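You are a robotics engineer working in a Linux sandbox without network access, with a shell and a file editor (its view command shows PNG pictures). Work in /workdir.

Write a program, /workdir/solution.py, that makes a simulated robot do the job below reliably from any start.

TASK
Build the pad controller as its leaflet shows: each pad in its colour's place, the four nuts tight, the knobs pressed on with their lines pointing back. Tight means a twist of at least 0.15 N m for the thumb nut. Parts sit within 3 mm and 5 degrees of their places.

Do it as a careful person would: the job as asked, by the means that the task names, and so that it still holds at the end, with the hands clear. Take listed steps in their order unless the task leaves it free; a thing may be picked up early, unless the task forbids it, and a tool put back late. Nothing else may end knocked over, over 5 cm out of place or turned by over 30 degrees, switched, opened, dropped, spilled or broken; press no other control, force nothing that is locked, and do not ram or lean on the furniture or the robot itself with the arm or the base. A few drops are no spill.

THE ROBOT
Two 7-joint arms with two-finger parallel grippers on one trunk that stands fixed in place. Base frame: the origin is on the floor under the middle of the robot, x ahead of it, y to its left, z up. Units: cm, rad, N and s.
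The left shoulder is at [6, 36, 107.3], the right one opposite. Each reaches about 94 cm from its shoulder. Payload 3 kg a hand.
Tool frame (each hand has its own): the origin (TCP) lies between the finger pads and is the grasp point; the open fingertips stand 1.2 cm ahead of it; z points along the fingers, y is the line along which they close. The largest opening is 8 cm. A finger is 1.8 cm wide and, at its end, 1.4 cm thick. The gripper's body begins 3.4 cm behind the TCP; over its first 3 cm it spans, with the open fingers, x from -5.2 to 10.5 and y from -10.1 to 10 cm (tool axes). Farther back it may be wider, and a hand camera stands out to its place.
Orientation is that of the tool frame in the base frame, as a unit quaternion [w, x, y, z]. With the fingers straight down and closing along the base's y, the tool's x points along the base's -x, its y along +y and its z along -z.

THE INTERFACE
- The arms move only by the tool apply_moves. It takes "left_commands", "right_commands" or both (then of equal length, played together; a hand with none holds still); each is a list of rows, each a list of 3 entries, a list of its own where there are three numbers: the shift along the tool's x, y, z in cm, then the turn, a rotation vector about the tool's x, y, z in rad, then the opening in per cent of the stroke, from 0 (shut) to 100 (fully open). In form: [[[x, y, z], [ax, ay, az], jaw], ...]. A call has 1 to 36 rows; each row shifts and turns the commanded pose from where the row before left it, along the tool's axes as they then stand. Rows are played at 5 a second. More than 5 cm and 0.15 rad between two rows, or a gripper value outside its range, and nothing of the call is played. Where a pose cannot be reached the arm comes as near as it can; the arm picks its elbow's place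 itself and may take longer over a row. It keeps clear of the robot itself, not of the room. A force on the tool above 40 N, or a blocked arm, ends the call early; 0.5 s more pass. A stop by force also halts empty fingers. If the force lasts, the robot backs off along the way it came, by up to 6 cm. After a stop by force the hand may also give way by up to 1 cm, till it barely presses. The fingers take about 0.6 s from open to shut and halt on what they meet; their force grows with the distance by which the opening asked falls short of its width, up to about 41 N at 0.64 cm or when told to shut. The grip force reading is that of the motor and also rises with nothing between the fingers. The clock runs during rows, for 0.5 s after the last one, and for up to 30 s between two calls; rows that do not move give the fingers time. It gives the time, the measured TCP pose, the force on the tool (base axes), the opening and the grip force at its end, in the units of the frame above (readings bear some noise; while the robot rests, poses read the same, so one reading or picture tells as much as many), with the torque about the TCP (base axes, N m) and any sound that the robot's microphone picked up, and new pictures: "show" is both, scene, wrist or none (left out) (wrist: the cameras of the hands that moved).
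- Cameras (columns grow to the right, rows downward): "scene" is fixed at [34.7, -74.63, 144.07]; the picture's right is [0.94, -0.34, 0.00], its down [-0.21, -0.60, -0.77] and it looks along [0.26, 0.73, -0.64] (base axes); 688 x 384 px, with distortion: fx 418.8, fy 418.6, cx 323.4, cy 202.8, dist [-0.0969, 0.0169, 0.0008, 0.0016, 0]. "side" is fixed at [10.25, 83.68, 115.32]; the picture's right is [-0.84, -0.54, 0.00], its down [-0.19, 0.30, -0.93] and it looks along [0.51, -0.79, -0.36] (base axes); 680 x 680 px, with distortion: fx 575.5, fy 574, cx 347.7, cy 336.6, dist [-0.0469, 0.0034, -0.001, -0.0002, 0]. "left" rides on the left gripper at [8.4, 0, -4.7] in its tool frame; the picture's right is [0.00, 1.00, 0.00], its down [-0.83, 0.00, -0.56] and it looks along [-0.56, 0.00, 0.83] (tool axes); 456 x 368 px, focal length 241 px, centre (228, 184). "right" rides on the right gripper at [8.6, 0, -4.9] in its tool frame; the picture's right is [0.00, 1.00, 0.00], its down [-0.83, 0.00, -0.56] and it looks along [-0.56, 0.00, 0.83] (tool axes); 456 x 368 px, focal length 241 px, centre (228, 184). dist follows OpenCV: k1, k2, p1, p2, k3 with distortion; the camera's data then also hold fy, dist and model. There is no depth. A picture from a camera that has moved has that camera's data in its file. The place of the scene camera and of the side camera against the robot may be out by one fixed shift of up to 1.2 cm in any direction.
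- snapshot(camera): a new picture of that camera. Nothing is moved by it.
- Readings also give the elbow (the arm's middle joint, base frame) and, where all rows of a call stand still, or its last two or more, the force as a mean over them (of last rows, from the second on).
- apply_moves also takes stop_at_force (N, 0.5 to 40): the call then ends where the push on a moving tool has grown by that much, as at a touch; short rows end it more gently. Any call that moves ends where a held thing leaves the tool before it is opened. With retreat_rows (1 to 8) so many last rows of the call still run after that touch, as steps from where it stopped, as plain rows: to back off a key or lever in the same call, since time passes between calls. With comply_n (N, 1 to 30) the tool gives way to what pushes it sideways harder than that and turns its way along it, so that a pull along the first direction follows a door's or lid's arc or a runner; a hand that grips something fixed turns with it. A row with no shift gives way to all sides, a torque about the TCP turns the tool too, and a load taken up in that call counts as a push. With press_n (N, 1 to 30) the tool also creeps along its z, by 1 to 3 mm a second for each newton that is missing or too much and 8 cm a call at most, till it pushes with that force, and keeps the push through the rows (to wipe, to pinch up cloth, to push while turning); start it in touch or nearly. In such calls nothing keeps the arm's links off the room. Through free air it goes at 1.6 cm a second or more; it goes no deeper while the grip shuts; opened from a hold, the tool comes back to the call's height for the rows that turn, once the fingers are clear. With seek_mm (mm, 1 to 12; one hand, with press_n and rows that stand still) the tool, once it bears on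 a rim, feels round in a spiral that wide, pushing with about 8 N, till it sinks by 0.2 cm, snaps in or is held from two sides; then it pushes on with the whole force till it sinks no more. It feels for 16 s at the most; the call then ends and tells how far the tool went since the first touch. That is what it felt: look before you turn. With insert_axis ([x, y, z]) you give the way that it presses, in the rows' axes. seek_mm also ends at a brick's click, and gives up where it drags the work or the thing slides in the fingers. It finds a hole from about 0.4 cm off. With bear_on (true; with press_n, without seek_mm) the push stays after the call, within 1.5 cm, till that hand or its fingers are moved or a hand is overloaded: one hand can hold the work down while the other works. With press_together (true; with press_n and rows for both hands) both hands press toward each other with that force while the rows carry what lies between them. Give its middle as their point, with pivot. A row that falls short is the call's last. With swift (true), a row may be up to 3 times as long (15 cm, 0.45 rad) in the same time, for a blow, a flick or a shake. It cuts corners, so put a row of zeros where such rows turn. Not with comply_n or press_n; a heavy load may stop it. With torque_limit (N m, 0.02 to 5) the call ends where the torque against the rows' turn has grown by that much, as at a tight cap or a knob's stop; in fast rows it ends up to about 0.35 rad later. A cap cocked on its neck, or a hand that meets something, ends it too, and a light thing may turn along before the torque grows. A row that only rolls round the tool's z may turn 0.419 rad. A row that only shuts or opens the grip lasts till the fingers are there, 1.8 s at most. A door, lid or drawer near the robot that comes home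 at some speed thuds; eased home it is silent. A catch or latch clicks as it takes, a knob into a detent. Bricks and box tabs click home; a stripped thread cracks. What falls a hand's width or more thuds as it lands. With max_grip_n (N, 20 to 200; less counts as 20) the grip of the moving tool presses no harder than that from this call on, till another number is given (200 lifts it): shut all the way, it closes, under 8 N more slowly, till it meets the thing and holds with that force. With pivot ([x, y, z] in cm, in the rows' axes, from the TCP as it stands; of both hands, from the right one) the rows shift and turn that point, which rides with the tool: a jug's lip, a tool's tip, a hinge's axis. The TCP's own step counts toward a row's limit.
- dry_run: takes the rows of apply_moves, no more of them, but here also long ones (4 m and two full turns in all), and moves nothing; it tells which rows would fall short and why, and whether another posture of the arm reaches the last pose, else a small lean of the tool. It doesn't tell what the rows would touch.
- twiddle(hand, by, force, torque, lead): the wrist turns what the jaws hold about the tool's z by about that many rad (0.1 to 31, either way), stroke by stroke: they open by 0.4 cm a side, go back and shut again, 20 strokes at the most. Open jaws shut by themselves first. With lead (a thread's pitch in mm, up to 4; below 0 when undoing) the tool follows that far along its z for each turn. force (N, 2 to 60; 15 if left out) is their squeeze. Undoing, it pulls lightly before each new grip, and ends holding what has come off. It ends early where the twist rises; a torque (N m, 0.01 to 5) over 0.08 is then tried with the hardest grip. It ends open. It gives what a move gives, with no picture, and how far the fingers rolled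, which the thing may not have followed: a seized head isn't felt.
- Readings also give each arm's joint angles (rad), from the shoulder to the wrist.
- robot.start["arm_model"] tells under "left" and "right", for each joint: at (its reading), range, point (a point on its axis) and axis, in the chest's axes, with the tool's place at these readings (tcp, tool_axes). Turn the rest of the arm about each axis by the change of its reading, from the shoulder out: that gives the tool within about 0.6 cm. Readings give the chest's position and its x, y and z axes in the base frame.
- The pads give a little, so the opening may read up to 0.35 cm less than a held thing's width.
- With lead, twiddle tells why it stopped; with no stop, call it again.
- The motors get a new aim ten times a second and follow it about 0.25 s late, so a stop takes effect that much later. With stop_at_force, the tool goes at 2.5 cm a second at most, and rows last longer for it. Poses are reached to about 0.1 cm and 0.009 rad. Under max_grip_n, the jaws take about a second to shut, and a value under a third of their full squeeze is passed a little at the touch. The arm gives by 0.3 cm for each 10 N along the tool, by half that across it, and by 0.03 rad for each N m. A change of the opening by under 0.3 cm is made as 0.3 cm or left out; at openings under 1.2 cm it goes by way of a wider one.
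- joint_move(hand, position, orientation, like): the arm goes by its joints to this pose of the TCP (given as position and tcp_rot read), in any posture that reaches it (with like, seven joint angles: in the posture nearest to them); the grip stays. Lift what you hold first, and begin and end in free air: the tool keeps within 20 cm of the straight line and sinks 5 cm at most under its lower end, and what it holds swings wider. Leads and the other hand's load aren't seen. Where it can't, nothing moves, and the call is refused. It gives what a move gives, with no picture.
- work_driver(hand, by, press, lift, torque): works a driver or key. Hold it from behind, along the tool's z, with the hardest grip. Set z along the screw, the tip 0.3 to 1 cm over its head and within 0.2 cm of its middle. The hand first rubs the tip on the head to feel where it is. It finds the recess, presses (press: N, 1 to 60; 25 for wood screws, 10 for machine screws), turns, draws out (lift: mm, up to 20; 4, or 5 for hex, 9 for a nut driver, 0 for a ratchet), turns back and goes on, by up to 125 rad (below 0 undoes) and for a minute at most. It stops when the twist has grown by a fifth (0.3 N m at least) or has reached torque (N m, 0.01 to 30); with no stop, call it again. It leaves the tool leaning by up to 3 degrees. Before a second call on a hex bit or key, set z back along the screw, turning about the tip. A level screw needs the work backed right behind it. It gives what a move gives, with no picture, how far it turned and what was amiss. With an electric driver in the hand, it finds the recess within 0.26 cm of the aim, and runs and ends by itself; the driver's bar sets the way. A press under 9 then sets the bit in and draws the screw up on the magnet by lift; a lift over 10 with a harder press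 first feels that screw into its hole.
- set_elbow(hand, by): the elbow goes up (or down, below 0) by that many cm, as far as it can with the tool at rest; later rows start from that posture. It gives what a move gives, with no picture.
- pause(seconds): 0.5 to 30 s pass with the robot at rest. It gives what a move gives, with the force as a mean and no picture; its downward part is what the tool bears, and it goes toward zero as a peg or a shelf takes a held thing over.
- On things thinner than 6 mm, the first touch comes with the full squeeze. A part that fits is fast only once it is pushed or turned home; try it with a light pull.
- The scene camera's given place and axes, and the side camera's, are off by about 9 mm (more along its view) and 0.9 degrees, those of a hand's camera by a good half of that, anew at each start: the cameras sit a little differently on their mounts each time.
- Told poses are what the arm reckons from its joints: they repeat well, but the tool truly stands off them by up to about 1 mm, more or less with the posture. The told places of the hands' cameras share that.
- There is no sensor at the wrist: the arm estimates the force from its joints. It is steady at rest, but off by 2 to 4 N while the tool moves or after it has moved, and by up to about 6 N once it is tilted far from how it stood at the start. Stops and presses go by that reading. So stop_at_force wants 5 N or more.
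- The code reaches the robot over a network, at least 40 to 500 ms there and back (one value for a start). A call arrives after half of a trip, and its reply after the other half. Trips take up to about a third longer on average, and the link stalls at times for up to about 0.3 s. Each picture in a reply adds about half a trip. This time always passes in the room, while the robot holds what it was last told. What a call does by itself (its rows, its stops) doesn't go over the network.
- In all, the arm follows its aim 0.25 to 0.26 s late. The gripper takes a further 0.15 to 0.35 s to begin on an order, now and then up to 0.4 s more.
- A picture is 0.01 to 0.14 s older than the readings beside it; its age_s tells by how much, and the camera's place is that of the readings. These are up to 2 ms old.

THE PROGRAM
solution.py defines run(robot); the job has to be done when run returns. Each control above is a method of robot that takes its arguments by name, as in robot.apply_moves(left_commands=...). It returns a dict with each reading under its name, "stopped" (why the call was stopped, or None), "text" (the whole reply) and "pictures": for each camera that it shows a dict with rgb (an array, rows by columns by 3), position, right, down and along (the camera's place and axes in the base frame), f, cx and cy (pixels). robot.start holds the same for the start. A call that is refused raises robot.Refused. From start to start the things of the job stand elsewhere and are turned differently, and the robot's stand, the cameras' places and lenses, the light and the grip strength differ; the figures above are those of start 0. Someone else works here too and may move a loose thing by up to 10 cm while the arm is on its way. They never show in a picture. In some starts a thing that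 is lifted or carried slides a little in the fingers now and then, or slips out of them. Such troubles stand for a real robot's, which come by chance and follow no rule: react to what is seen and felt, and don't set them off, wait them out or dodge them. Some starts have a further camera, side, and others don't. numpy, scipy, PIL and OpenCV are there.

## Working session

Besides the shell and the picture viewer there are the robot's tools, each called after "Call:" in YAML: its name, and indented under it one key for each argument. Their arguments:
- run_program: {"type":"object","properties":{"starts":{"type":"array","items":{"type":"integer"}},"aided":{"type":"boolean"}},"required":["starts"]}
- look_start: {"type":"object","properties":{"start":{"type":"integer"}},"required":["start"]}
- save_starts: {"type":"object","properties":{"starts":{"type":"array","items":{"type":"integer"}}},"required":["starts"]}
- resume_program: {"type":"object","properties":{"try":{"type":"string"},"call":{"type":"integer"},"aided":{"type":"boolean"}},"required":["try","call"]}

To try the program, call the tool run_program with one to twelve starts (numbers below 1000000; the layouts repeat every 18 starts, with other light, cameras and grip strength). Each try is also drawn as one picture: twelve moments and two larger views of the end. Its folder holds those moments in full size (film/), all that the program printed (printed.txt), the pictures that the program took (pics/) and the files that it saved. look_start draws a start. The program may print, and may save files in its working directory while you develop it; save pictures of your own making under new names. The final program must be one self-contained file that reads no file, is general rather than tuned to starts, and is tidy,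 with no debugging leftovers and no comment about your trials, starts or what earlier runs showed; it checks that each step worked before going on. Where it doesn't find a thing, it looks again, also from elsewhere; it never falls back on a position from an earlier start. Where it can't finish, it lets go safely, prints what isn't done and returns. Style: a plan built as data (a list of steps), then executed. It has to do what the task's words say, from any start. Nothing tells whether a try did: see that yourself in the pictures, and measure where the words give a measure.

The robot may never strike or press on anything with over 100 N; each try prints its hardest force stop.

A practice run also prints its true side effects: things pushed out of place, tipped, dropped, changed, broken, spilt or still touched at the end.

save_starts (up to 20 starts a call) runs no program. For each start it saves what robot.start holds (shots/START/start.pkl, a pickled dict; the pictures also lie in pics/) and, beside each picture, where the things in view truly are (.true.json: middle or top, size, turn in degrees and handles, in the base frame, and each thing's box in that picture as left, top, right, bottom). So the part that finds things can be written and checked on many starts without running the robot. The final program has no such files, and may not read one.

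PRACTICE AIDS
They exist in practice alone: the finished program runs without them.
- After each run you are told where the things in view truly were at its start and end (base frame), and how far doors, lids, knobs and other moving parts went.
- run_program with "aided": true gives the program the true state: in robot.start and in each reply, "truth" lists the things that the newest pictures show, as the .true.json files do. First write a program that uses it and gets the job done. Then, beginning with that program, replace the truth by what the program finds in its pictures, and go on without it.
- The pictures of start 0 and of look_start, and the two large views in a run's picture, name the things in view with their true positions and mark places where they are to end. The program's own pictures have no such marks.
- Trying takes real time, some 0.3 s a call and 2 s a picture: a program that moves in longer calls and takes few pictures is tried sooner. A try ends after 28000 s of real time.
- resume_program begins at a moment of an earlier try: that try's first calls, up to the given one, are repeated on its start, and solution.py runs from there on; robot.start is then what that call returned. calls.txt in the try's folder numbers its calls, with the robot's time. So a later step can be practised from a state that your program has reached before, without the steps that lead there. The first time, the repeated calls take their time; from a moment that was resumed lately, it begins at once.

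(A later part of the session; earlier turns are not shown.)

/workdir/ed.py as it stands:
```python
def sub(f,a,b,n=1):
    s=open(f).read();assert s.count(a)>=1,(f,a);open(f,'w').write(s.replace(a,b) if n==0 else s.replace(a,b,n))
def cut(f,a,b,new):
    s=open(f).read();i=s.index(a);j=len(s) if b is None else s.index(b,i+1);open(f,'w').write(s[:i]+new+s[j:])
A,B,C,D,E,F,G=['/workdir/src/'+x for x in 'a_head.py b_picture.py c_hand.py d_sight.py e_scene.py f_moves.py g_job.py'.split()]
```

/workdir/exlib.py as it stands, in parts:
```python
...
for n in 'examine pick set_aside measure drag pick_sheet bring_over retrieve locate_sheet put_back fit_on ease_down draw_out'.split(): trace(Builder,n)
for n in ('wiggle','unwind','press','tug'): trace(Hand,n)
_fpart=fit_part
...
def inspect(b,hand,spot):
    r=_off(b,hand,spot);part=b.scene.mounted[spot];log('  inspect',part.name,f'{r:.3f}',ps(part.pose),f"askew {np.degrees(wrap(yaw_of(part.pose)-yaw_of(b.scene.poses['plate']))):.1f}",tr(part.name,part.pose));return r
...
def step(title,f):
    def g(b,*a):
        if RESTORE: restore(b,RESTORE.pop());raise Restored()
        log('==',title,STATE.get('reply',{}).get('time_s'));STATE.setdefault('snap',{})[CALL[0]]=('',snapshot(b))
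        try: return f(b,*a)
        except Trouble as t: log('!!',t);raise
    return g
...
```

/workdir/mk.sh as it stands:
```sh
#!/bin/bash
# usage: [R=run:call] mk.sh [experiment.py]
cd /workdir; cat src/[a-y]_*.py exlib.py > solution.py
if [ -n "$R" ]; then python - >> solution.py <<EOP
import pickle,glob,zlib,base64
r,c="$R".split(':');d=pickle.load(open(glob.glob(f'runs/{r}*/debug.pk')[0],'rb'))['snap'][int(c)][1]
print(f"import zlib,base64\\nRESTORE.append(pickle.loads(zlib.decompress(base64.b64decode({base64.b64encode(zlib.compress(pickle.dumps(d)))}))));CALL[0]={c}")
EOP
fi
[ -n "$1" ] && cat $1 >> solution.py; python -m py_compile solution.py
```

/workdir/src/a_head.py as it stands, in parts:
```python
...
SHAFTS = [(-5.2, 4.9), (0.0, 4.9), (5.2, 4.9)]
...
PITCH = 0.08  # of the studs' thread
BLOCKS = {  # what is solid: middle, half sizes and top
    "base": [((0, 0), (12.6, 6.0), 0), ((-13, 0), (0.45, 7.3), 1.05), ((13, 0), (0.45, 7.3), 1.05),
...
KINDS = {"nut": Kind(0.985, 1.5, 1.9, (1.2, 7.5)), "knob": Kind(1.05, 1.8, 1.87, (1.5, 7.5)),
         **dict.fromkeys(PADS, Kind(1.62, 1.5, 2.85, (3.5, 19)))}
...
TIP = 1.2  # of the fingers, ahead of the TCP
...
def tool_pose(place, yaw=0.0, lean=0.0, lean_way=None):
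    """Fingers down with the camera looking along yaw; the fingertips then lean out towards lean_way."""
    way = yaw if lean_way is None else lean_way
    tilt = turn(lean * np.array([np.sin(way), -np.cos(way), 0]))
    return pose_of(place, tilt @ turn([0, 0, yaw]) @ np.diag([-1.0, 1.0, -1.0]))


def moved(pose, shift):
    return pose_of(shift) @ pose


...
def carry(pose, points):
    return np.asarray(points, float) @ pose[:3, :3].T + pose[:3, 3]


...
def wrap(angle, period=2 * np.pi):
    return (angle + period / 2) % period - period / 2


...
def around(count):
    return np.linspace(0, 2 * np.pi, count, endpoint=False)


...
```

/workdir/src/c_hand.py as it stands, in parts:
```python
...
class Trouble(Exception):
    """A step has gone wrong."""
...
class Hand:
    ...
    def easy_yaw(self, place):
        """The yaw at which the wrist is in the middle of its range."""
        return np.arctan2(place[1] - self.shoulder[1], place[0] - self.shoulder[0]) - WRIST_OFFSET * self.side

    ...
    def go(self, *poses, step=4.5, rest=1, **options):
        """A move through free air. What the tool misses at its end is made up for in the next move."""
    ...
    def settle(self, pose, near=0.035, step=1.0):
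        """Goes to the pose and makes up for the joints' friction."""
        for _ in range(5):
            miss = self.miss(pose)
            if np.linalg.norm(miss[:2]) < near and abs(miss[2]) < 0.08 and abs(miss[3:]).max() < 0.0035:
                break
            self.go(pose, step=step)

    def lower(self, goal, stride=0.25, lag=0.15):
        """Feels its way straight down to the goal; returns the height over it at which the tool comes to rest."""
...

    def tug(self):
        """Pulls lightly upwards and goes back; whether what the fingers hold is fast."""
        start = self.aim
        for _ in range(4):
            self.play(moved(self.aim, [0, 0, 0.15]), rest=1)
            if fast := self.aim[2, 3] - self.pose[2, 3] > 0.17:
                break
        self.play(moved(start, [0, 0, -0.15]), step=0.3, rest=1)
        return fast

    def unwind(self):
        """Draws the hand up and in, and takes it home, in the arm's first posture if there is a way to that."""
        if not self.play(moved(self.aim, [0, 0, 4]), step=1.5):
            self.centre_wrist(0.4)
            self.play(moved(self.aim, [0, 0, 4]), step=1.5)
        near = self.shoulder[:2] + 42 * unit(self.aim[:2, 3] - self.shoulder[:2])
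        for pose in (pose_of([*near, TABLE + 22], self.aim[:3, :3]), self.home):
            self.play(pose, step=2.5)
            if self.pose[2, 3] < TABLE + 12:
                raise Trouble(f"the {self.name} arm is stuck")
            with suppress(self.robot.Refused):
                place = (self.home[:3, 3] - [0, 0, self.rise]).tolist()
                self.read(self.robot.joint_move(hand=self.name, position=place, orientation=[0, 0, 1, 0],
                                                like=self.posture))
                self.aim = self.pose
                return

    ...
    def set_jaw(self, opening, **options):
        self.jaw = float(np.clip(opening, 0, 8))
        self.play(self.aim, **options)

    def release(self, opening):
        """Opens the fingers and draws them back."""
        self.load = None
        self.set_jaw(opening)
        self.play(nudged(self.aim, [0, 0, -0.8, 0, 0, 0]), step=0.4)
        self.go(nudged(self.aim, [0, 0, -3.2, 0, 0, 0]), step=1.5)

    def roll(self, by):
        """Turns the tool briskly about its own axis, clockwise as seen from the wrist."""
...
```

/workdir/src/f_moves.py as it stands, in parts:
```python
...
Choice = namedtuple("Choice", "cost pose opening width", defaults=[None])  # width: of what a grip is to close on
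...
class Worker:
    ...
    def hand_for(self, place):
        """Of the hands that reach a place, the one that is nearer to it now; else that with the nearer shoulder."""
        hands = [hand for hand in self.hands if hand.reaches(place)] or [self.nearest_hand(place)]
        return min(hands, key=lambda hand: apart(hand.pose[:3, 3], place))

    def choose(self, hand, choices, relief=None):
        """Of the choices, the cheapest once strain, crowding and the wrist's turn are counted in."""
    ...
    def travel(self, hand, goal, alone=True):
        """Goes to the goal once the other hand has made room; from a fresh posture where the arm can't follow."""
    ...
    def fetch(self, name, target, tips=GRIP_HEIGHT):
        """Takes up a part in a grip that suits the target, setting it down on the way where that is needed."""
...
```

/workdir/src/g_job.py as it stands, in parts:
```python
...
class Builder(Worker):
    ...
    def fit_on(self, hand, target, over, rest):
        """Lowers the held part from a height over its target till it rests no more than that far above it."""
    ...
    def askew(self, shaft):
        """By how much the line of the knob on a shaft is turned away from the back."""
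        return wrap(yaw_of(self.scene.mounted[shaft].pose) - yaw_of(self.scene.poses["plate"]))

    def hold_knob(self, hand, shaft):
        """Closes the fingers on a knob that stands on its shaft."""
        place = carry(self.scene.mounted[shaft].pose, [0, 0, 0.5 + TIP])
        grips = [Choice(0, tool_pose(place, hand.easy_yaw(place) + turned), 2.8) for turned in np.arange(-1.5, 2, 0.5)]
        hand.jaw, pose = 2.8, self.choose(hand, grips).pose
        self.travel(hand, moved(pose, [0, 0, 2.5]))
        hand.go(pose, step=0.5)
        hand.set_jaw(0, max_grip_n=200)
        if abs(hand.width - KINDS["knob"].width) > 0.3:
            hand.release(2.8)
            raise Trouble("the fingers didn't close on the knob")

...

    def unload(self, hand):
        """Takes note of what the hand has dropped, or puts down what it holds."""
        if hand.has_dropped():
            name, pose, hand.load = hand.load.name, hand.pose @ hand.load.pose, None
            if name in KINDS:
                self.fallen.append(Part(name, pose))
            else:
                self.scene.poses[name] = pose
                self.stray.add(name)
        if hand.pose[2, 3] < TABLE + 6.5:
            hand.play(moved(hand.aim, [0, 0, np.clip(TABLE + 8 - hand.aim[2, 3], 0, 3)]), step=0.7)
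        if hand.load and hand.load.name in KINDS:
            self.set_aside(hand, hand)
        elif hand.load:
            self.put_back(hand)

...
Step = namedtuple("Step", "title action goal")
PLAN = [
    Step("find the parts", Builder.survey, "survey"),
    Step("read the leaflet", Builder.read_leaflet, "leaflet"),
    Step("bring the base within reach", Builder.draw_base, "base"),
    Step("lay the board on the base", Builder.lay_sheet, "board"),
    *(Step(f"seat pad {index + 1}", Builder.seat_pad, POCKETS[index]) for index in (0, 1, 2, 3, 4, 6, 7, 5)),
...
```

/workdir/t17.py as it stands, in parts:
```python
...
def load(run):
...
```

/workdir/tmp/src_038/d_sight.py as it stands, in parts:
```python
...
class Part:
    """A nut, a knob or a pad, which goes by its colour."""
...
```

```bash
cd /workdir && for r in 104 103 110; do echo == $r; grep -E "STATE|inspect knob|== knob" runs/040_start$r/log.txt | cut -c1-150 | sed -e 's/np.float64//g' | head -30; done
```

```text
== 104
 180 == knob 391.1
 208 STATE released true (-89.0, [76.9, 78.7], 0, array([70.9,  3.2])) tool [70.94  3.32 82.48] -0.1 plate -89.7
 212   inspect knob 0.223 [70.948 3.270 76.923 y-1.571 t0.000 0.000] askew -0.3 true [70.9  3.2 77.8] -89.0 tilt 0 [76.9, 78.7]
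 222 STATE touch true (-90.0, [76.9, 78.7], 0, array([70.9,  3.2])) tool [70.99  3.25 79.83] -150.0 plate -89.7
 230 STATE pressed True give 0.0 true (-90.0, [76.8, 78.6], 0, array([70.9,  3.2])) tool [70.97  3.25 79.83] -150.0 plate -89.7
 237   inspect knob 0.136 [70.920 3.258 76.836 y-1.571 t0.000 0.000] askew -0.3 true [70.9  3.2 77.7] -90.0 tilt 0 [76.8, 78.6]
 237 == knob 496.1
 249 == knob 534.8
 299 STATE released true None tool [70.99 -1.9  82.55] 11.2 plate -89.7
 303   inspect knob 0.214 [70.935 -1.894 76.914 y-1.404 t0.000 0.000] askew 9.2 true [70.9  3.3 77.7] -90.0 tilt 0 [76.8, 78.6]
 314   inspect knob 0.226 [70.931 -1.902 76.926 y-1.560 t0.000 0.000] askew 0.3 true [70.9  3.3 77.7] -90.0 tilt 0 [76.8, 78.6]
 321 STATE touch true None tool [71.   -1.93 79.83] -150.0 plate -89.7
 329 STATE pressed True give 0.015 true None tool [70.91 -1.91 79.84] -150.0 plate -89.7
 336   inspect knob 0.121 [70.901 -1.901 76.821 y-1.571 t0.000 0.000] askew -0.4 true [70.9  3.2 77.7] -90.0 tilt 0 [76.8, 78.6]
 336 == knob 710.5
 386 STATE released true (-90.0, [76.9, 78.7], 0, array([71. , -7.1])) tool [71.04 -7.13 82.52] 0.5 plate -89.8
 390   inspect knob 0.185 [71.011 -7.139 76.885 y-1.578 t0.000 0.000] askew -0.7 true [71.  -7.1 77.8] -90.0 tilt 0 [76.9, 78.7]
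 398 STATE tug False
 405   inspect knob 0.164 [71.020 -7.176 76.864 y-1.583 t0.000 0.000] askew -1.0 true [71.  -7.1 77.8] -91.0 tilt 0 [76.9, 78.7]
 410 STATE touch true (-91.0, [76.9, 78.7], 0, array([71. , -7.1])) tool [71.04 -7.14 79.93] 59.8 plate -89.8
 420 STATE pressed True give 0.015 true (-91.0, [76.8, 78.6], 0, array([71. , -7.1])) tool [71.   -7.16 79.91] 59.9 plate -89.8
 431 STATE tug False
 438   inspect knob 0.068 [71.007 -7.199 76.768 y-1.586 t0.000 0.000] askew -1.1 true [71.  -7.2 77.7] -91.0 tilt 0 [76.8, 78.6]
 444 == knob 928.7
 445 STATE released true None tool [64.41 -3.38 91.35] 40.5 plate -89.7
 449   inspect knob 0.044 [70.990 -7.186 76.744 y-1.587 t0.000 0.000] askew -1.3 true [71.  -7.2 77.7] -91.0 tilt 0 [76.8, 78.6]
 457 STATE tug False
 464   inspect knob 0.039 [70.990 -7.160 76.739 y-1.589 t0.000 0.000] askew -1.4 true [71.  -7.1 77.7] -91.0 tilt 0 [76.8, 78.6]
 473 STATE touch true (-91.0, [76.8, 78.6], 0, array([71. , -7.1])) tool [71.   -7.13 79.84] 60.2 plate -89.7
 485 STATE pressed False give 0.015 true (-91.0, [76.8, 78.6], 0, array([70.9, -7.1])) tool [70.89 -7.15 79.83] 60.3 plate -89.7
== 103
 200 == knob 418.7
 225 STATE released true (-89.0, [76.9, 78.7], 0, array([63.3,  3.3])) tool [63.32  3.28 82.4 ] 1.1 plate -88.9
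 232   inspect knob 0.245 [63.367 3.258 76.945 y-1.559 t0.000 0.000] askew -0.4 true [63.3  3.3 77.8] -89.0 tilt 0 [76.9, 78.7]
 238 STATE touch true (-88.0, [76.9, 78.7], 0, array([63.4,  3.2])) tool [63.36  3.24 79.96] 150.0 plate -88.9
 246 STATE pressed True give 0.0 true (-88.0, [76.8, 78.6], 0, array([63.4,  3.3])) tool [63.35  3.27 79.96] 150.0 plate -88.9
 253   inspect knob 0.120 [63.379 3.299 76.820 y-1.532 t0.000 0.000] askew 1.1 true [63.4  3.3 77.7] -88.0 tilt 0 [76.8, 78.6]
 253 == knob 526.9
 294 STATE released true None tool [63.39 -1.88 82.52] 12.7 plate -88.9
 298   inspect knob 0.230 [63.435 -1.904 76.930 y-1.359 t0.000 0.000] askew 11.0 true [63.4  3.3 77.7] -88.0 tilt 0 [76.8, 78.6]
 309   inspect knob 0.253 [63.420 -1.894 76.953 y-1.564 t0.000 0.000] askew -0.7 true [63.4  3.3 77.7] -88.0 tilt 0 [76.8, 78.6]
 315 STATE touch true None tool [63.46 -1.92 79.99] -0.1 plate -88.9
 325 STATE pressed True give 0.015 true None tool [63.44 -1.89 79.99] -0.1 plate -88.9
 332   inspect knob 0.112 [63.430 -1.894 76.812 y-1.566 t0.000 0.000] askew -0.8 true [63.4  3.3 77.7] -88.0 tilt 0 [76.8, 78.6]
 332 == knob 672.2
 356 STATE released true (-89.0, [76.9, 78.7], 0, array([63.5, -7.2])) tool [63.39 -7.12 82.44] 1.5 plate -88.9
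 360   inspect knob 0.215 [63.557 -7.111 76.915 y-1.552 t0.000 0.000] askew -0.0 true [63.5 -7.2 77.8] -89.0 tilt 0 [76.9, 78.7]
 368 STATE tug False
 375   inspect knob 0.224 [63.544 -7.146 76.924 y-1.560 t0.000 0.000] askew -0.5 true [63.5 -7.1 77.8] -89.0 tilt 0 [76.9, 78.7]
 385 STATE touch true (-89.0, [76.9, 78.7], 0, array([63.5, -7.1])) tool [63.55 -7.2  79.95] -180.0 plate -88.9
 394 STATE pressed True give 0.015 true (-89.0, [76.8, 78.6], 0, array([63.5, -7.1])) tool [63.52 -7.16 79.97] -180.0 plate -88.9
 405 STATE tug False
 412   inspect knob 0.111 [63.529 -7.099 76.811 y-1.559 t0.000 0.000] askew -0.4 true [63.5 -7.1 77.7] -89.0 tilt 0 [76.8, 78.6]
 419 == knob 833.3
 420 STATE released true None tool [56.97 -3.46 91.36] 41.1 plate -89.3
 424   inspect knob 0.041 [63.523 -7.127 76.741 y-1.562 t0.000 0.000] askew -0.2 true [63.5 -7.1 77.7] -89.0 tilt 0 [76.8, 78.6]
 432 STATE tug False
 439   inspect knob 0.041 [63.548 -7.104 76.741 y-1.563 t0.000 0.000] askew -0.3 true [63.5 -7.1 77.7] -89.0 tilt 0 [76.8, 78.6]
 449 STATE touch true (-89.0, [76.8, 78.6], 0, array([63.5, -7.1])) tool [63.61 -7.12 79.8 ] 150.2 plate -89.3
 460 STATE pressed False give 0.015 true (-89.0, [76.8, 78.6], 0, array([63.5, -7.1])) tool [63.57 -7.2  79.79] 150.2 plate -89.3
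 471 STATE tug False
== 110
 203 == knob 386.2
 249 STATE released true None tool [63.92 -6.97 82.55] -0.6 plate -90.6
 253   inspect knob 0.253 [63.983 -6.946 76.953 y-1.579 t0.000 0.000] askew 0.1 true [49.7 27.7 74.9] -108.0 tilt 0 [74.0, 75.8]
 263 STATE touch true None tool [63.99 -6.93 79.97] -30.0 plate -90.6
 271 STATE pressed True give 0.0 true None tool [64.01 -6.93 79.97] -30.0 plate -90.6
 278   inspect knob 0.121 [64.010 -6.954 76.821 y-1.576 t0.000 0.000] askew 0.3 true [49.7 27.7 74.9] -108.0 tilt 0 [74.0, 75.8]
 278 == knob 514.1
 302 STATE released true (-79.0, [76.9, 78.7], 0, array([ 64. , -12.1])) tool [ 64.04 -12.12  82.51] 11.2 plate -90.6
 306   inspect knob 0.222 [63.961 -12.155 76.922 y-1.376 t0.000 0.000] askew 11.7 true [ 64.  -12.1  77.8] -79.0 tilt 0 [76.9, 78.7]
 317   inspect knob 0.254 [63.948 -12.166 76.954 y-1.580 t0.000 0.000] askew 0.1 true [ 64.  -12.1  77.8] -90.0 tilt 0 [76.9, 78.7]
 327 STATE touch true (-90.0, [76.9, 78.7], 0, array([ 64. , -12.1])) tool [ 63.98 -12.13  79.98] -29.8 plate -90.6
 336 STATE pressed True give 0.015 true (-90.0, [76.8, 78.6], 0, array([ 64. , -12.1])) tool [ 63.93 -12.19  79.97] -29.8 plate -90.6
 343   inspect knob 0.144 [63.963 -12.151 76.844 y-1.579 t0.000 0.000] askew 0.1 true [ 64.  -12.1  77.7] -90.0 tilt 0 [76.8, 78.6]
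 343 == knob 621.6
 368 STATE released true (-91.0, [76.9, 78.7], 0, array([ 64. , -17.3])) tool [ 63.98 -17.29  82.39] -0.5 plate -90.5
 372   inspect knob 0.180 [64.017 -17.295 76.880 y-1.586 t0.000 0.000] askew -0.3 true [ 64.  -17.3  77.8] -91.0 tilt 0 [76.9, 78.7]
 380 STATE tug False
 387   inspect knob 0.167 [64.014 -17.287 76.867 y-1.583 t0.000 0.000] askew -0.2 true [ 64.  -17.3  77.8] -91.0 tilt 0 [76.9, 78.7]
 397 STATE touch true (-91.0, [76.9, 78.7], 0, array([ 64. , -17.3])) tool [ 64.09 -17.26  79.91] 150.5 plate -90.5
 405 STATE pressed True give 0.015 true (-91.0, [76.8, 78.6], 0, array([ 64. , -17.3])) tool [ 64.06 -17.29  79.8 ] 150.3 plate -90.5
 416 STATE tug False
 423   inspect knob 0.063 [64.011 -17.280 76.763 y-1.597 t0.000 0.000] askew -1.0 true [ 64.  -17.3  77.7] -91.0 tilt 0 [76.8, 78.6]
 429 == knob 770.9
 430 STATE released true None tool [ 57.42 -13.41  91.3 ] 39.4 plate -90.5
 434   inspect knob 0.051 [63.997 -17.275 76.751 y-1.585 t0.000 0.000] askew -0.3 true [ 64.  -17.3  77.7] -91.0 tilt 0 [76.8, 78.6]
 442 STATE tug False
 449   inspect knob 0.047 [64.029 -17.283 76.747 y-1.588 t0.000 0.000] askew -0.4 true [ 64.  -17.3  77.7] -91.0 tilt 0 [76.8, 78.6]
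 454 STATE touch true (-91.0, [76.8, 78.6], 0, array([ 64. , -17.3])) tool [ 63.99 -17.28  79.8 ] 150.0 plate -90.5
 465 STATE pressed False give 0.015 true (-91.0, [76.8, 78.6], 0, array([ 64. , -17.3])) tool [ 63.99 -17.27  79.81] 150.0 plate -90.5
 476 STATE tug False
```

```bash
cd /workdir && grep -E "mv . (tug|press|lower)|TEXT|STATE" runs/040_start103/log.txt | awk '$1>360 && $1<=405' | cut -c1-112; echo;  grep -E "mv . (tug|press)|TEXT|STATE" runs/040_start104/log.txt | awk '($1>221 && $1<=231) || ($1>420 && $1<=432) || $1>600' | cut -c1-112
```

```text
 364     mv l tug [63.58 -7.13 78.78] e [ 0.01  0.01 -0.03] [-0.001 -0.001  0.002] F [-0.5  1.7  1.4] w 1.94 g 3
 365     mv l tug [63.57 -7.14 78.94] e [-0.    0.   -0.02] [-0.001 -0.001  0.002] F [-0.7  1.7  1.2] w 1.94 g 3
 366     mv l tug [63.58 -7.14 79.06] e [ 0.01  0.   -0.05] [-0.001 -0.001  0.002] F [-0.5  1.9  1.2] w 1.94 g 3
 367     mv l tug [63.57 -7.14 79.31] e [-0.    0.    0.05] [-0.001 -0.001  0.002] F [-0.3  2.   1. ] w 1.94 g 3
 368     mv l tug [63.59 -7.13 78.64] e [0.02 0.01 0.13] [-0.001 -0.001  0.002] F [-0.2  2.6  5.1] w 1.94 g 31.1
 368 STATE tug False
 382     mv l lower [63.57 -7.12 80.11] e [0.02 0.02 0.04] [ 0.002 -0.001  0.   ] F [0.3 2.  1.1] w 0.0 g 24.6 q
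 383     mv l lower [63.54 -7.18 79.95] e [ 0.   -0.03  0.13] [ 0.002 -0.001  0.   ] F [0.2 1.8 3.5] w 0.0 g 24.
 384     mv l lower [63.55 -7.19 79.95] e [ 0.01 -0.05  0.38] [ 0.002 -0.001  0.   ] F [-0.4  2.5  7. ] w 0.0 g 
 385 STATE touch true (-89.0, [76.9, 78.7], 0, array([63.5, -7.1])) tool [63.55 -7.2  79.95] -180.0 plate -88.9
 387     mv l press [63.54 -7.16 79.99] e [ 0.   -0.02  0.24] [ 0.002 -0.001  0.   ] F [-0.3  2.1  4.2] w 0.0 g 
 388     mv l press [63.52 -7.19 79.96] e [-0.   -0.06  0.41] [ 0.002 -0.003  0.   ] F [-1.1  3.   8. ] w 0.0 g 
 389     mv l press [63.52 -7.19 79.95] e [ 0.02 -0.08  0.6 ] [-0.    -0.003 -0.   ] F [-0.4  1.3 11.2] w 0.0 g 
 390     mv l press [63.52 -7.2  79.94] e [ 0.04 -0.09  0.79] [-0.    -0.003 -0.   ] F [-1.   3.6 15.2] w 0.0 g 
 391     mv l press [63.52 -7.2  79.94] e [ 0.06 -0.12  0.99] [-0.    -0.003 -0.   ] F [-1.8  2.6 16.9] w 0.0 g 
 392   TEXT heard: snap
 392     mv l press [63.51 -7.16 79.85] e [ 0.09 -0.1   1.1 ] [-0.002 -0.001 -0.   ] F [-2.9  3.1 21. ] w 0.0 g 
 393     mv l press [63.51 -7.15 79.93] e [-0.03 -0.01 -0.02] [ 0.004 -0.001  0.   ] F [0.4 1.  0. ] w 0.0 g 24.
 394 STATE pressed True give 0.015 true (-89.0, [76.8, 78.6], 0, array([63.5, -7.1])) tool [63.52 -7.16 79.97] -
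 401     mv l tug [63.51 -7.09 78.72] e [-0.04  0.02 -0.07] [-0.003 -0.001 -0.003] F [-2.   2.3 -0.7] w 1.94 g 3
 402     mv l tug [63.52 -7.08 78.85] e [-0.03  0.03 -0.09] [-0.003 -0.001 -0.001] F [-2.1  2.5 -2.4] w 1.94 g 3
 403     mv l tug [63.51 -7.08 79.  ] e [-0.04  0.03 -0.09] [-0.003 -0.001 -0.003] F [-2.2  2.5 -2.9] w 1.94 g 3
 404     mv l tug [63.49 -7.08 79.12] e [-0.06  0.03 -0.12] [-0.003 -0.001 -0.003] F [-3.1  2.7 -3.2] w 1.94 g 3
 405     mv l tug [63.54 -7.11 78.66] e [-0.01  0.    0.17] [-0.     0.    -0.003] F [-2.8  2.9  3.8] w 1.94 g 3
 405 STATE tug False

 222 STATE touch true (-90.0, [76.9, 78.7], 0, array([70.9,  3.2])) tool [70.99  3.25 79.83] -150.0 plate -89.7
 224     mv l press [70.99  3.24 79.84] e [ 0.04 -0.04  0.21] [ 0.001 -0.003  0.   ] F [-0.6 -0.1  4.4] w 0.0 g 
 225     mv l press [70.99  3.25 79.83] e [ 0.04 -0.03  0.4 ] [-0.003 -0.005  0.   ] F [-1.  -1.   7.5] w 0.0 g 
 226     mv l press [70.99  3.24 79.82] e [ 0.04 -0.04  0.59] [-0.001 -0.004  0.   ] F [-3.8  1.7 11.7] w 0.0 g 
 227     mv l press [70.99  3.24 79.81] e [ 0.04 -0.04  0.78] [-0.001 -0.004  0.   ] F [-4.   0.7 14.9] w 0.0 g 
 228   TEXT heard: snap
 228     mv l press [70.96  3.25 79.72] e [ 0.01 -0.03  0.89] [-0.002 -0.002  0.   ] F [-6.4  0.9 16.3] w 0.0 g 
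 229     mv l press [70.96  3.25 79.8 ] e [ 0.01 -0.03 -0.03] [ 0.    -0.002  0.   ] F [-0.2 -1.8 -1.2] w 0.0 g 
 230 STATE pressed True give 0.0 true (-90.0, [76.8, 78.6], 0, array([70.9,  3.2])) tool [70.97  3.25 79.83] -15
 427     mv r tug [70.99 -7.22 78.62] e [-0.01 -0.02 -0.1 ] [0.006 0.001 0.002] F [ 1.4 -0.3 -1.4] w 1.94 g 25.7
 428     mv r tug [70.97 -7.22 78.79] e [-0.03 -0.02 -0.08] [0.004 0.    0.002] F [ 1.1  0.3 -3.1] w 1.94 g 25.9
 429     mv r tug [70.97 -7.23 78.93] e [-0.03 -0.03 -0.09] [0.004 0.    0.002] F [ 1.2  0.  -2.9] w 1.94 g 25.8
 430     mv r tug [70.99 -7.19 79.01] e [-0.01  0.01 -0.16] [ 0.001  0.002 -0.   ] F [-1.7 -0.8 -2.7] w 1.94 g 2
 431     mv r tug [71.  -7.2 78.6] e [-0.   -0.    0.18] [ 0.008  0.001 -0.   ] F [ 0.  -0.6  4.4] w 1.92 g 25.8
 431 STATE tug False
 601     mv r press [71.02 -7.26 79.81] e [0.06 0.02 0.6 ] [ 0.001 -0.005  0.001] F [ 0.2 -2.1 12.9] w 0.0 g 19.
 602     mv r press [71.02 -7.26 79.81] e [0.09 0.04 0.8 ] [ 0.001 -0.005  0.001] F [-1.2 -2.9 16.6] w 0.0 g 18.
 603     mv r press [71.02 -7.26 79.81] e [0.13 0.07 1.  ] [-0.002 -0.004  0.001] F [ 0.1 -2.2 19.3] w 0.0 g 18.
 604     mv r press [71.03 -7.26 79.8 ] e [0.17 0.09 1.19] [ 0.001 -0.005  0.001] F [-1.9 -1.4 23.2] w 0.0 g 18.
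 605     mv r press [71.02 -7.26 79.8 ] e [0.22 0.09 1.39] [-0.    -0.008  0.001] F [-0.2 -2.4 26.8] w 0.0 g 19.
 606     mv r press [71.02 -7.26 79.8 ] e [0.25 0.12 1.59] [-0.    -0.008  0.001] F [-2.  -1.9 30.3] w 0.0 g 18.
 607     mv r press [71.02 -7.26 79.8 ] e [0.31 0.13 1.79] [ 0.001 -0.01   0.001] F [-0.7 -1.4 33.3] w 0.0 g 18.
 608     mv r press [71.03 -7.26 79.8 ] e [0.36 0.14 1.99] [ 0.002 -0.011  0.001] F [-2.2 -2.3 37.1] w 0.0 g 18.
 609     mv r press [71.   -7.29 79.82] e [-0.02 -0.04  0.01] [-0.002  0.003  0.001] F [0.6 0.5 3.2] w 0.0 g 19.
 610 STATE pressed False give 0.015 true (-91.0, [76.8, 78.6], 0, array([71. , -7.2])) tool [71.   -7.27 79.82] 
 617     mv r tug [70.99 -7.24 78.56] e [-0.01  0.01 -0.08] [-0.003 -0.002  0.   ] F [ 1.   0.6 -0.9] w 1.92 g 2
 618     mv r tug [71.02 -7.23 78.66] e [ 0.02  0.02 -0.13] [-0.003 -0.002 -0.002] F [ 1.8  0.7 -2.8] w 1.92 g 2
 619     mv r tug [70.98 -7.23 78.8 ] e [-0.02  0.02 -0.14] [-0.003 -0.002 -0.002] F [ 1.2 -0.2 -3.4] w 1.92 g 2
 620     mv r tug [70.96 -7.22 78.9 ] e [-0.04  0.03 -0.19] [-0.003 -0.002 -0.002] F [ 0.7  0.  -3.7] w 1.92 g 2
 621     mv r tug [71.01 -7.21 78.52] e [0.01 0.04 0.18] [ 0.001  0.001 -0.004] F [-2.3 -0.1  3.9] w 1.92 g 26.1
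 621 STATE tug True
```

```bash
cd /workdir && cat > e2.py <<'EOF'
from ed import *
cut(C,'    def tug(self):','    def unwind(self):','')
cut(G,'    def hold_knob(self, hand, shaft):','    def unload(self, hand):','''    def turn_knob(self, hand, shaft, by):
        """Turns a knob on its shaft with a light grip; returns how far it has followed."""
        before, place = self.askew(shaft), carry(self.scene.mounted[shaft].pose, [0, 0, 0.5 + TIP])
        grips = [Choice(0, tool_pose(place, hand.easy_yaw(place) + turned), 2.8) for turned in np.arange(-1.5, 2, 0.5)]
        hand.jaw, pose = 2.8, self.choose(hand, grips).pose
        self.travel(hand, moved(pose, [0, 0, 2.5]))
        hand.go(pose, step=0.5)
        hand.set_jaw(0, max_grip_n=20)
        if abs(hand.width - KINDS["knob"].width) > 0.3:
            hand.release(2.8)
            raise Trouble("the fingers didn't close on the knob")
        hand.roll(by)
        hand.release(2.8)
        self.inspect(hand, shaft)
        return abs(wrap(self.askew(shaft) - before))

    def press_top(self, hand, shaft):
        """Presses on a knob with the shut fingertips, as it would slide and turn in a grip; whether it has snapped."""
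        top = carry(self.scene.mounted[shaft].pose, [0, 0, KINDS["knob"].height + TIP])
        hand.jaw, pose = 0.0, self.choose(hand, [Choice(0, tool_pose(top, yaw), 0) for yaw in around(12)]).pose
        self.travel(hand, moved(pose, [0, 0, 1.5]))
        hand.settle(moved(pose, [0, 0, 0.4]), 0.06)
        hand.lower(moved(pose, [0, 0, -0.6]))
        snapped = hand.press(28)
        hand.release(0.0)
        return snapped

    def press_knob(self, shaft):
        scene = self.scene
        seat = carry(scene.poses["plate"], [*shaft, 0])
        if shaft not in scene.mounted:
            hand = self.fetch("knob", seat)
            self.fit_on(hand, moved(self.bring_over(hand, shaft, 2.8, [0]), [0, 0, 0.13]), 1.6, 0.4)
            scene.mounted[shaft] = Part("knob", hand.pose @ hand.load.pose)
            hand.release(3.0)
        hand = self.hand_for(seat)
        self.inspect(hand, shaft)
        for _ in range(4):
            if abs(self.askew(shaft)) > 0.04:
                self.turn_knob(hand, shaft, np.clip(self.askew(shaft), -1, 1))
        if abs(self.askew(shaft)) > TOLERATED_TURN:
            raise Trouble("the knob's line can't be turned to the back")
        snapped = self.press_top(hand, shaft)
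        if self.inspect(hand, shaft) > 0.3 or abs(self.askew(shaft)) > TOLERATED_TURN:
            raise Trouble("the knob doesn't sit as it should")
        if not snapped and self.turn_knob(hand, shaft, 0.2) > 0.08:
            raise Trouble("the knob isn't fast on its shaft")

''')
sub(A,'BLOCKS = {','TOLERATED_TURN = np.radians(5)\nBLOCKS = {')
EOF
python e2.py && rm e2.py && sed -i "s/for n in ('wiggle','unwind','press','tug')/for n in ('wiggle','unwind','press')/" exlib.py && cat > ex21.py <<'EOF'

IDX=[0];N=[0]
_press=Hand.press
def press(h,f):
    N[0]+=1
    if IDX[0]==0 and N[0]==1: return _press(h,3)
    return _press(h,f) and IDX[0]!=2
Hand.press=press
_bo=Builder.bring_over
def bring_over(b,hand,spot,height,yaws): return _bo(b,hand,spot,height,[-1.3] if IDX[0]==1 else yaws)
Builder.bring_over=bring_over
def knob(b,shaft):
    IDX[0]=SHAFTS.index(shaft);b.press_knob(shaft)
PLAN[4:]=[Step('plate',step('plate',Builder.lay_sheet),'plate')]+[Step('knob',step('knob',knob),s) for s in SHAFTS]
EOF
./mk.sh ex21.py
```

```text
(no output)
```

Call:
run_program:
  starts: [104,110,7]
  aided: true

```text
start 104: the program ran to its end; ended at 1341 s after 624 calls; force stops 0; side effects: none; picture: runs/041_start104/film.png
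truly, at the start (base frame, cm): pad circuit board middle [62.5, 23.0, 77.3], turned 0.0 degrees; face plate middle [62.0, -27.0, 76.1], turned 176.0 degrees; yellow drum pad middle [47.0, 7.3, 74.7], turned 8.0 degrees; purple drum pad middle [45.1, 26.2, 74.7], turned -111.0 degrees; purple drum pad middle [51.5, -14.1, 74.7], turned 144.0 degrees; blue drum pad middle [47.3, -0.9, 74.7], turned 68.0 degrees; red drum pad middle [43.4, -12.6, 74.7], turned 140.0 degrees; yellow drum pad middle [56.9, -5.0, 74.7], turned -2.0 degrees; red drum pad middle [50.4, -7.6, 74.7], turned -16.0 degrees; blue drum pad middle [54.3, 6.4, 74.7], turned 48.0 degrees; thumb nut middle [54.4, -44.2, 74.7], turned 120.0 degrees; thumb nut middle [44.6, -29.3, 74.7], turned 168.0 degrees; thumb nut middle [60.7, -39.7, 74.7], turned -177.0 degrees; thumb nut middle [88.3, -21.6, 74.7], turned 134.0 degrees; black knob middle [51.7, 36.5, 74.9], turned 66.0 degrees; black knob middle [61.4, 36.2, 74.9], turned -134.0 degrees
truly, at the end (base frame, cm): pad circuit board middle [65.7, -2.0, 76.9], turned -90.0 degrees; face plate middle [65.7, -1.9, 76.6], turned -90.0 degrees; yellow drum pad middle [47.0, 7.3, 74.7], turned 8.0 degrees; purple drum pad middle [45.1, 26.2, 74.7], turned -111.0 degrees; purple drum pad middle [51.5, -14.1, 74.7], turned 144.0 degrees; blue drum pad middle [47.3, -0.9, 74.7], turned 68.0 degrees; red drum pad middle [43.4, -12.6, 74.7], turned 140.0 degrees; yellow drum pad middle [45.3, -19.0, 74.7], turned 0.0 degrees; red drum pad middle [50.4, -7.6, 74.7], turned -16.0 degrees; blue drum pad middle [45.7, 13.4, 74.7], turned 44.0 degrees; thumb nut middle [54.4, -44.2, 74.7], turned 120.0 degrees; thumb nut middle [44.6, -29.3, 74.7], turned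 168.0 degrees; thumb nut middle [60.7, -39.7, 74.7], turned -177.0 degrees; thumb nut middle [88.3, -21.6, 74.7], turned 134.0 degrees; black knob middle [53.5, 9.9, 74.9], turned -120.0 degrees; black knob middle [70.5, 3.3, 77.7], turned -90.0 degrees
knob: the knob isn't fast on its shaft
knob: the knob doesn't go into its place
knob: the knob doesn't go into its place
knob: the knob doesn't go into its place
knob: the knob doesn't go into its place
knob: the knob doesn't go into its place
knob: the knob doesn't go into its place
knob: the knob doesn't go into its place
knob: the knob doesn't go into its place
Not done: knob; knob
calls 624 pics 138 sim 1341.3 real 1260 cpu 35

start 110: the program ran to its end; ended at 1325 s after 669 calls; force stops 0; side effects: none; picture: runs/041_start110/film.png
truly, at the start (base frame, cm): pad circuit board middle [58.5, 13.7, 77.3], turned 5.0 degrees; face plate middle [58.9, -39.1, 76.1], turned -179.0 degrees; yellow drum pad middle [45.8, -10.5, 74.7], turned -94.0 degrees; purple drum pad middle [40.8, 16.3, 74.7], turned -153.0 degrees; purple drum pad middle [50.4, -22.8, 74.7], turned -6.0 degrees; blue drum pad middle [48.6, -28.4, 74.7], turned -88.0 degrees; red drum pad middle [37.4, -14.7, 74.7], turned -82.0 degrees; yellow drum pad middle [42.0, -0.6, 74.7], turned -35.0 degrees; red drum pad middle [50.1, -3.5, 74.7], turned -66.0 degrees; blue drum pad middle [52.1, -12.6, 74.7], turned 131.0 degrees; thumb nut middle [47.8, -49.8, 74.7], turned -157.0 degrees; thumb nut middle [41.0, -23.9, 74.7], turned 24.0 degrees; thumb nut middle [42.0, -56.2, 74.7], turned -174.0 degrees; thumb nut middle [76.3, -54.7, 74.7], turned 68.0 degrees; black knob middle [44.3, 26.2, 74.9], turned -70.0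 degrees; black knob middle [49.7, 27.7, 74.9], turned -108.0 degrees
truly, at the end (base frame, cm): pad circuit board middle [59.1, -12.1, 76.9], turned -90.0 degrees; face plate middle [59.1, -12.1, 76.6], turned -90.0 degrees; yellow drum pad middle [45.8, -10.5, 74.7], turned -94.0 degrees; purple drum pad middle [40.8, 16.3, 74.7], turned -153.0 degrees; purple drum pad middle [44.8, -19.0, 74.7], turned -13.0 degrees; blue drum pad middle [42.5, -29.3, 74.7], turned -90.0 degrees; red drum pad middle [37.4, -14.7, 74.7], turned -82.0 degrees; yellow drum pad middle [42.0, -0.6, 74.7], turned -35.0 degrees; red drum pad middle [41.8, 6.4, 74.7], turned -44.0 degrees; blue drum pad middle [40.2, -7.1, 74.7], turned 135.0 degrees; thumb nut middle [47.8, -49.8, 74.7], turned -157.0 degrees; thumb nut middle [41.0, -23.9, 74.7], turned 24.0 degrees; thumb nut middle [42.0, -56.2, 74.7], turned -174.0 degrees; thumb nut middle [76.3, -54.7, 74.7], turned 68.0 degrees; black knob middle [44.3, 26.2, 74.9], turned -70.0 degrees; black knob middle [64.5, 6.7, 74.9], turned -135.0 degrees
knob: the knob isn't fast on its shaft
knob: the knob doesn't go into its place
knob: the knob doesn't go into its place
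knob: the knob doesn't go into its place
knob: the knob doesn't go into its place
knob: the knob doesn't go into its place
knob: the knob doesn't go into its place
knob: the knob doesn't go into its place
knob: the knob doesn't go into its place
Not done: knob; knob
calls 669 pics 144 sim 1324.9 real 1234 cpu 38

start 7: the program ran to its end; ended at 1243 s after 633 calls; force stops 0; side effects: none; picture: runs/041_start7/film.png
truly, at the start (base frame, cm): pad circuit board middle [74.7, 27.6, 77.3], turned -1.0 degrees; face plate middle [75.9, -23.6, 76.1], turned 178.0 degrees; yellow drum pad middle [53.2, -12.4, 74.7], turned 95.0 degrees; purple drum pad middle [53.7, 21.5, 74.7], turned 86.0 degrees; purple drum pad middle [65.7, -7.8, 74.7], turned -87.0 degrees; blue drum pad middle [66.4, 5.8, 74.7], turned 83.0 degrees; red drum pad middle [58.6, 3.9, 74.7], turned -53.0 degrees; yellow drum pad middle [56.3, 32.8, 74.7], turned 137.0 degrees; red drum pad middle [55.7, 12.7, 74.7], turned 155.0 degrees; blue drum pad middle [62.7, 16.0, 74.7], turned -68.0 degrees; thumb nut middle [57.0, -29.1, 74.7], turned 59.0 degrees; thumb nut middle [57.9, -17.4, 74.7], turned -75.0 degrees; thumb nut middle [77.8, -41.5, 74.7], turned -115.0 degrees; thumb nut middle [68.6, -35.7, 74.7], turned -148.0 degrees; black knob middle [64.8, 39.9, 74.9], turned -33.0 degrees; black knob middle [82.1, 41.2, 74.9], turned -155.0 degrees
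truly, at the end (base frame, cm): pad circuit board middle [69.7, 3.0, 76.9], turned -90.0 degrees; face plate middle [69.7, 3.0, 76.6], turned -90.0 degrees; yellow drum pad middle [53.2, -12.4, 74.7], turned 95.0 degrees; purple drum pad middle [53.7, 21.5, 74.7], turned 86.0 degrees; purple drum pad middle [55.9, -22.5, 74.7], turned -90.0 degrees; blue drum pad middle [55.2, -2.3, 74.7], turned 89.0 degrees; red drum pad middle [54.5, 7.2, 74.7], turned -74.0 degrees; yellow drum pad middle [56.3, 32.8, 74.7], turned 137.0 degrees; red drum pad middle [55.7, 12.7, 74.7], turned 155.0 degrees; blue drum pad middle [58.0, 26.5, 74.7], turned -74.0 degrees; thumb nut middle [57.0, -29.1, 74.7], turned 59.0 degrees; thumb nut middle [57.9, -17.4, 74.7], turned -75.0 degrees; thumb nut middle [77.8, -41.5, 74.7], turned -115.0 degrees; thumb nut middle [68.6, -35.7, 74.7], turned -148.0 degrees; black knob middle [70.4, 35.2, 74.9], turned -33.0 degrees; black knob middle [58.2, -7.7, 74.9], turned -166.0 degrees
knob: the knob isn't fast on its shaft
knob: the knob isn't as it was seen
knob: the knob doesn't go into its place
knob: the knob doesn't go into its place
knob: the knob doesn't go into its place
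knob: the knob doesn't go into its place
knob: the knob doesn't go into its place
knob: the knob doesn't go into its place
knob: the knob doesn't go into its place
Not done: knob; knob
calls 633 pics 149 sim 1243.2 real 1112 cpu 46
```

```bash
cd /workdir && for r in 104 110 7; do echo == $r; grep -E "STATE|inspect knob|== knob|!!|heard" runs/041_start$r/log.txt | awk '$1>170' | cut -c1-130 | sed -e 's/np.float64//g' | head -30; done
```

```text
== 104
 188 == knob 400.5
 219   inspect knob 0.242 [70.538 3.363 76.942 y-1.585 t0.000 0.000] askew -1.3 true [70.5  3.3 77.8] -90.0 tilt 0 [76.9, 78.7]
 235   inspect knob 0.232 [70.483 3.300 76.932 y-1.579 t0.000 0.000] askew -1.0 true [70.5  3.3 77.8] -90.0 tilt 0 [76.9, 78.7]
 246   inspect knob 0.240 [70.473 3.279 76.940 y-1.801 t0.000 0.000] askew -13.7 true [70.4  3.3 77.8] -102.0 tilt 0 [76.9, 78.7]
 246 !! the knob isn't fast on its shaft
 253 == knob 537.8
 257   inspect knob 0.150 [70.501 3.223 76.850 y-1.775 t0.000 0.000] askew -11.9 true [70.4  3.3 77.8] -102.0 tilt 0 [76.9, 78.7]
 268   inspect knob 0.161 [70.483 3.241 76.861 y-1.574 t0.000 0.000] askew -0.4 true [70.4  3.2 77.8] -90.0 tilt 0 [76.9, 78.7]
 282   TEXT heard: snap
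 290   inspect knob 0.034 [70.491 3.263 76.734 y-1.574 t0.000 0.000] askew -0.4 true [70.4  3.3 77.7] -90.0 tilt 0 [76.8, 78.6]
 290 == knob 606.8
 318 !! the knob doesn't go into its place
 338 == knob 727.0
 362 !! the knob doesn't go into its place
 378 == knob 814.9
 402 !! the knob doesn't go into its place
 418 == knob 902.1
 445 !! the knob doesn't go into its place
 461 == knob 991.9
 488 !! the knob doesn't go into its place
 504 == knob 1082.9
 531 !! the knob doesn't go into its place
 547 == knob 1172.9
 570 !! the knob doesn't go into its place
 586 == knob 1256.1
 613 !! the knob doesn't go into its place
== 110
 215 == knob 406.4
 264   inspect knob 0.263 [63.960 -6.933 76.963 y-1.569 t0.000 0.000] askew 0.4 true [49.7 27.7 74.9] -108.0 tilt 0 [74.0, 75.8]
 284   inspect knob 0.278 [63.975 -6.935 76.978 y-1.569 t0.000 0.000] askew 0.4 true [49.7 27.7 74.9] -108.0 tilt 0 [74.0, 75.8]
 295   inspect knob 0.259 [63.930 -6.910 76.959 y-1.828 t0.000 0.000] askew -14.4 true [49.7 27.7 74.9] -108.0 tilt 0 [74.0, 75.8]
 295 !! the knob isn't fast on its shaft
 302 == knob 572.7
 306   inspect knob 0.158 [63.972 -6.821 76.858 y-1.810 t0.000 0.000] askew -13.2 true [49.7 27.7 74.9] -108.0 tilt 0 [74.0, 75.8]
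 317   inspect knob 0.150 [63.974 -6.825 76.850 y-1.549 t0.000 0.000] askew 1.7 true [49.7 27.7 74.9] -108.0 tilt 0 [74.0, 75.8]
 326   TEXT heard: snap
 334   inspect knob 0.055 [64.026 -6.786 76.755 y-1.558 t0.000 0.000] askew 1.2 true [49.7 27.7 74.9] -108.0 tilt 0 [74.0, 75.8]
 334 == knob 636.1
 358 !! the knob doesn't go into its place
 375 == knob 731.1
 402 !! the knob doesn't go into its place
 418 == knob 813.3
 445 !! the knob doesn't go into its place
 461 == knob 900.0
 488 !! the knob doesn't go into its place
 504 == knob 985.2
 529 !! the knob doesn't go into its place
 545 == knob 1070.5
 572 !! the knob doesn't go into its place
 588 == knob 1156.2
 615 !! the knob doesn't go into its place
 631 == knob 1242.9
 658 !! the knob doesn't go into its place
== 7
 227 == knob 452.6
 255   inspect knob 0.229 [74.512 8.195 76.929 y-1.566 t0.000 0.000] askew -0.7 true [64.8 39.9 74.9] -33.0 tilt 0 [74.0, 75.8]
 271   inspect knob 0.244 [74.510 8.220 76.944 y-1.574 t0.000 0.000] askew -1.1 true [64.8 39.9 74.9] -33.0 tilt 0 [74.0, 75.8]
 282   inspect knob 0.234 [74.468 8.210 76.934 y-1.779 t0.000 0.000] askew -12.8 true [64.8 39.9 74.9] -33.0 tilt 0 [74.0, 75.8]
 282 !! the knob isn't fast on its shaft
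 288 == knob 564.5
 292   inspect knob 0.218 [74.445 8.187 76.918 y-1.780 t0.000 0.000] askew -12.9 true [64.8 39.9 74.9] -33.0 tilt 0 [74.0, 75.8]
 303   inspect knob 0.244 [74.501 8.209 76.944 y-1.515 t0.000 0.000] askew 2.3 true [64.8 39.9 74.9] -33.0 tilt 0 [74.0, 75.8]
 316   TEXT heard: snap
 324   inspect knob 0.087 [74.482 8.224 76.787 y-1.524 t0.000 0.000] askew 1.8 true [64.8 39.9 74.9] -33.0 tilt 0 [74.0, 75.8]
 324 == knob 627.3
 329 !! the knob isn't as it was seen
 336 == knob 657.8
 359 !! the knob doesn't go into its place
 375 == knob 738.8
 402 !! the knob doesn't go into its place
 418 == knob 820.3
 445 !! the knob doesn't go into its place
 461 == knob 902.0
 488 !! the knob doesn't go into its place
 504 == knob 983.8
 529 !! the knob doesn't go into its place
 545 == knob 1063.0
 578 !! the knob doesn't go into its place
 594 == knob 1164.2
 622 !! the knob doesn't go into its place
```

```bash
cd /workdir && ls runs | tail -4 && grep -n "def turn_knob\|def press_top\|def press_knob\|def askew\|TOLERATED_TURN =\|GIVE" src/*.py | cut -c1-140 && cat > ex21.py <<'EOF'

_press=Hand.press
def press(h,f):
    return _press(h,f) and False
Hand.press=press
PLAN[4:]=[Step('plate',step('plate',Builder.lay_sheet),'plate')]+[Step('knob',step('knob',Builder.press_knob),s) for s in SHAFTS]
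EOF
./mk.sh ex21.py
```

```text
040_start110
041_start104
041_start110
041_start7
src/a_head.py:30:TOLERATED_TURN = np.radians(5)
src/a_head.py:46:GIVE = 0.015  # of the arm, for each newton across the tool
src/c_hand.py:140:            aside = GIVE * (self.force - idle)[:2]
src/g_job.py:408:    def askew(self, shaft):
src/g_job.py:412:    def turn_knob(self, hand, shaft, by):
src/g_job.py:428:    def press_top(self, hand, shaft):
src/g_job.py:439:    def press_knob(self, shaft):
```

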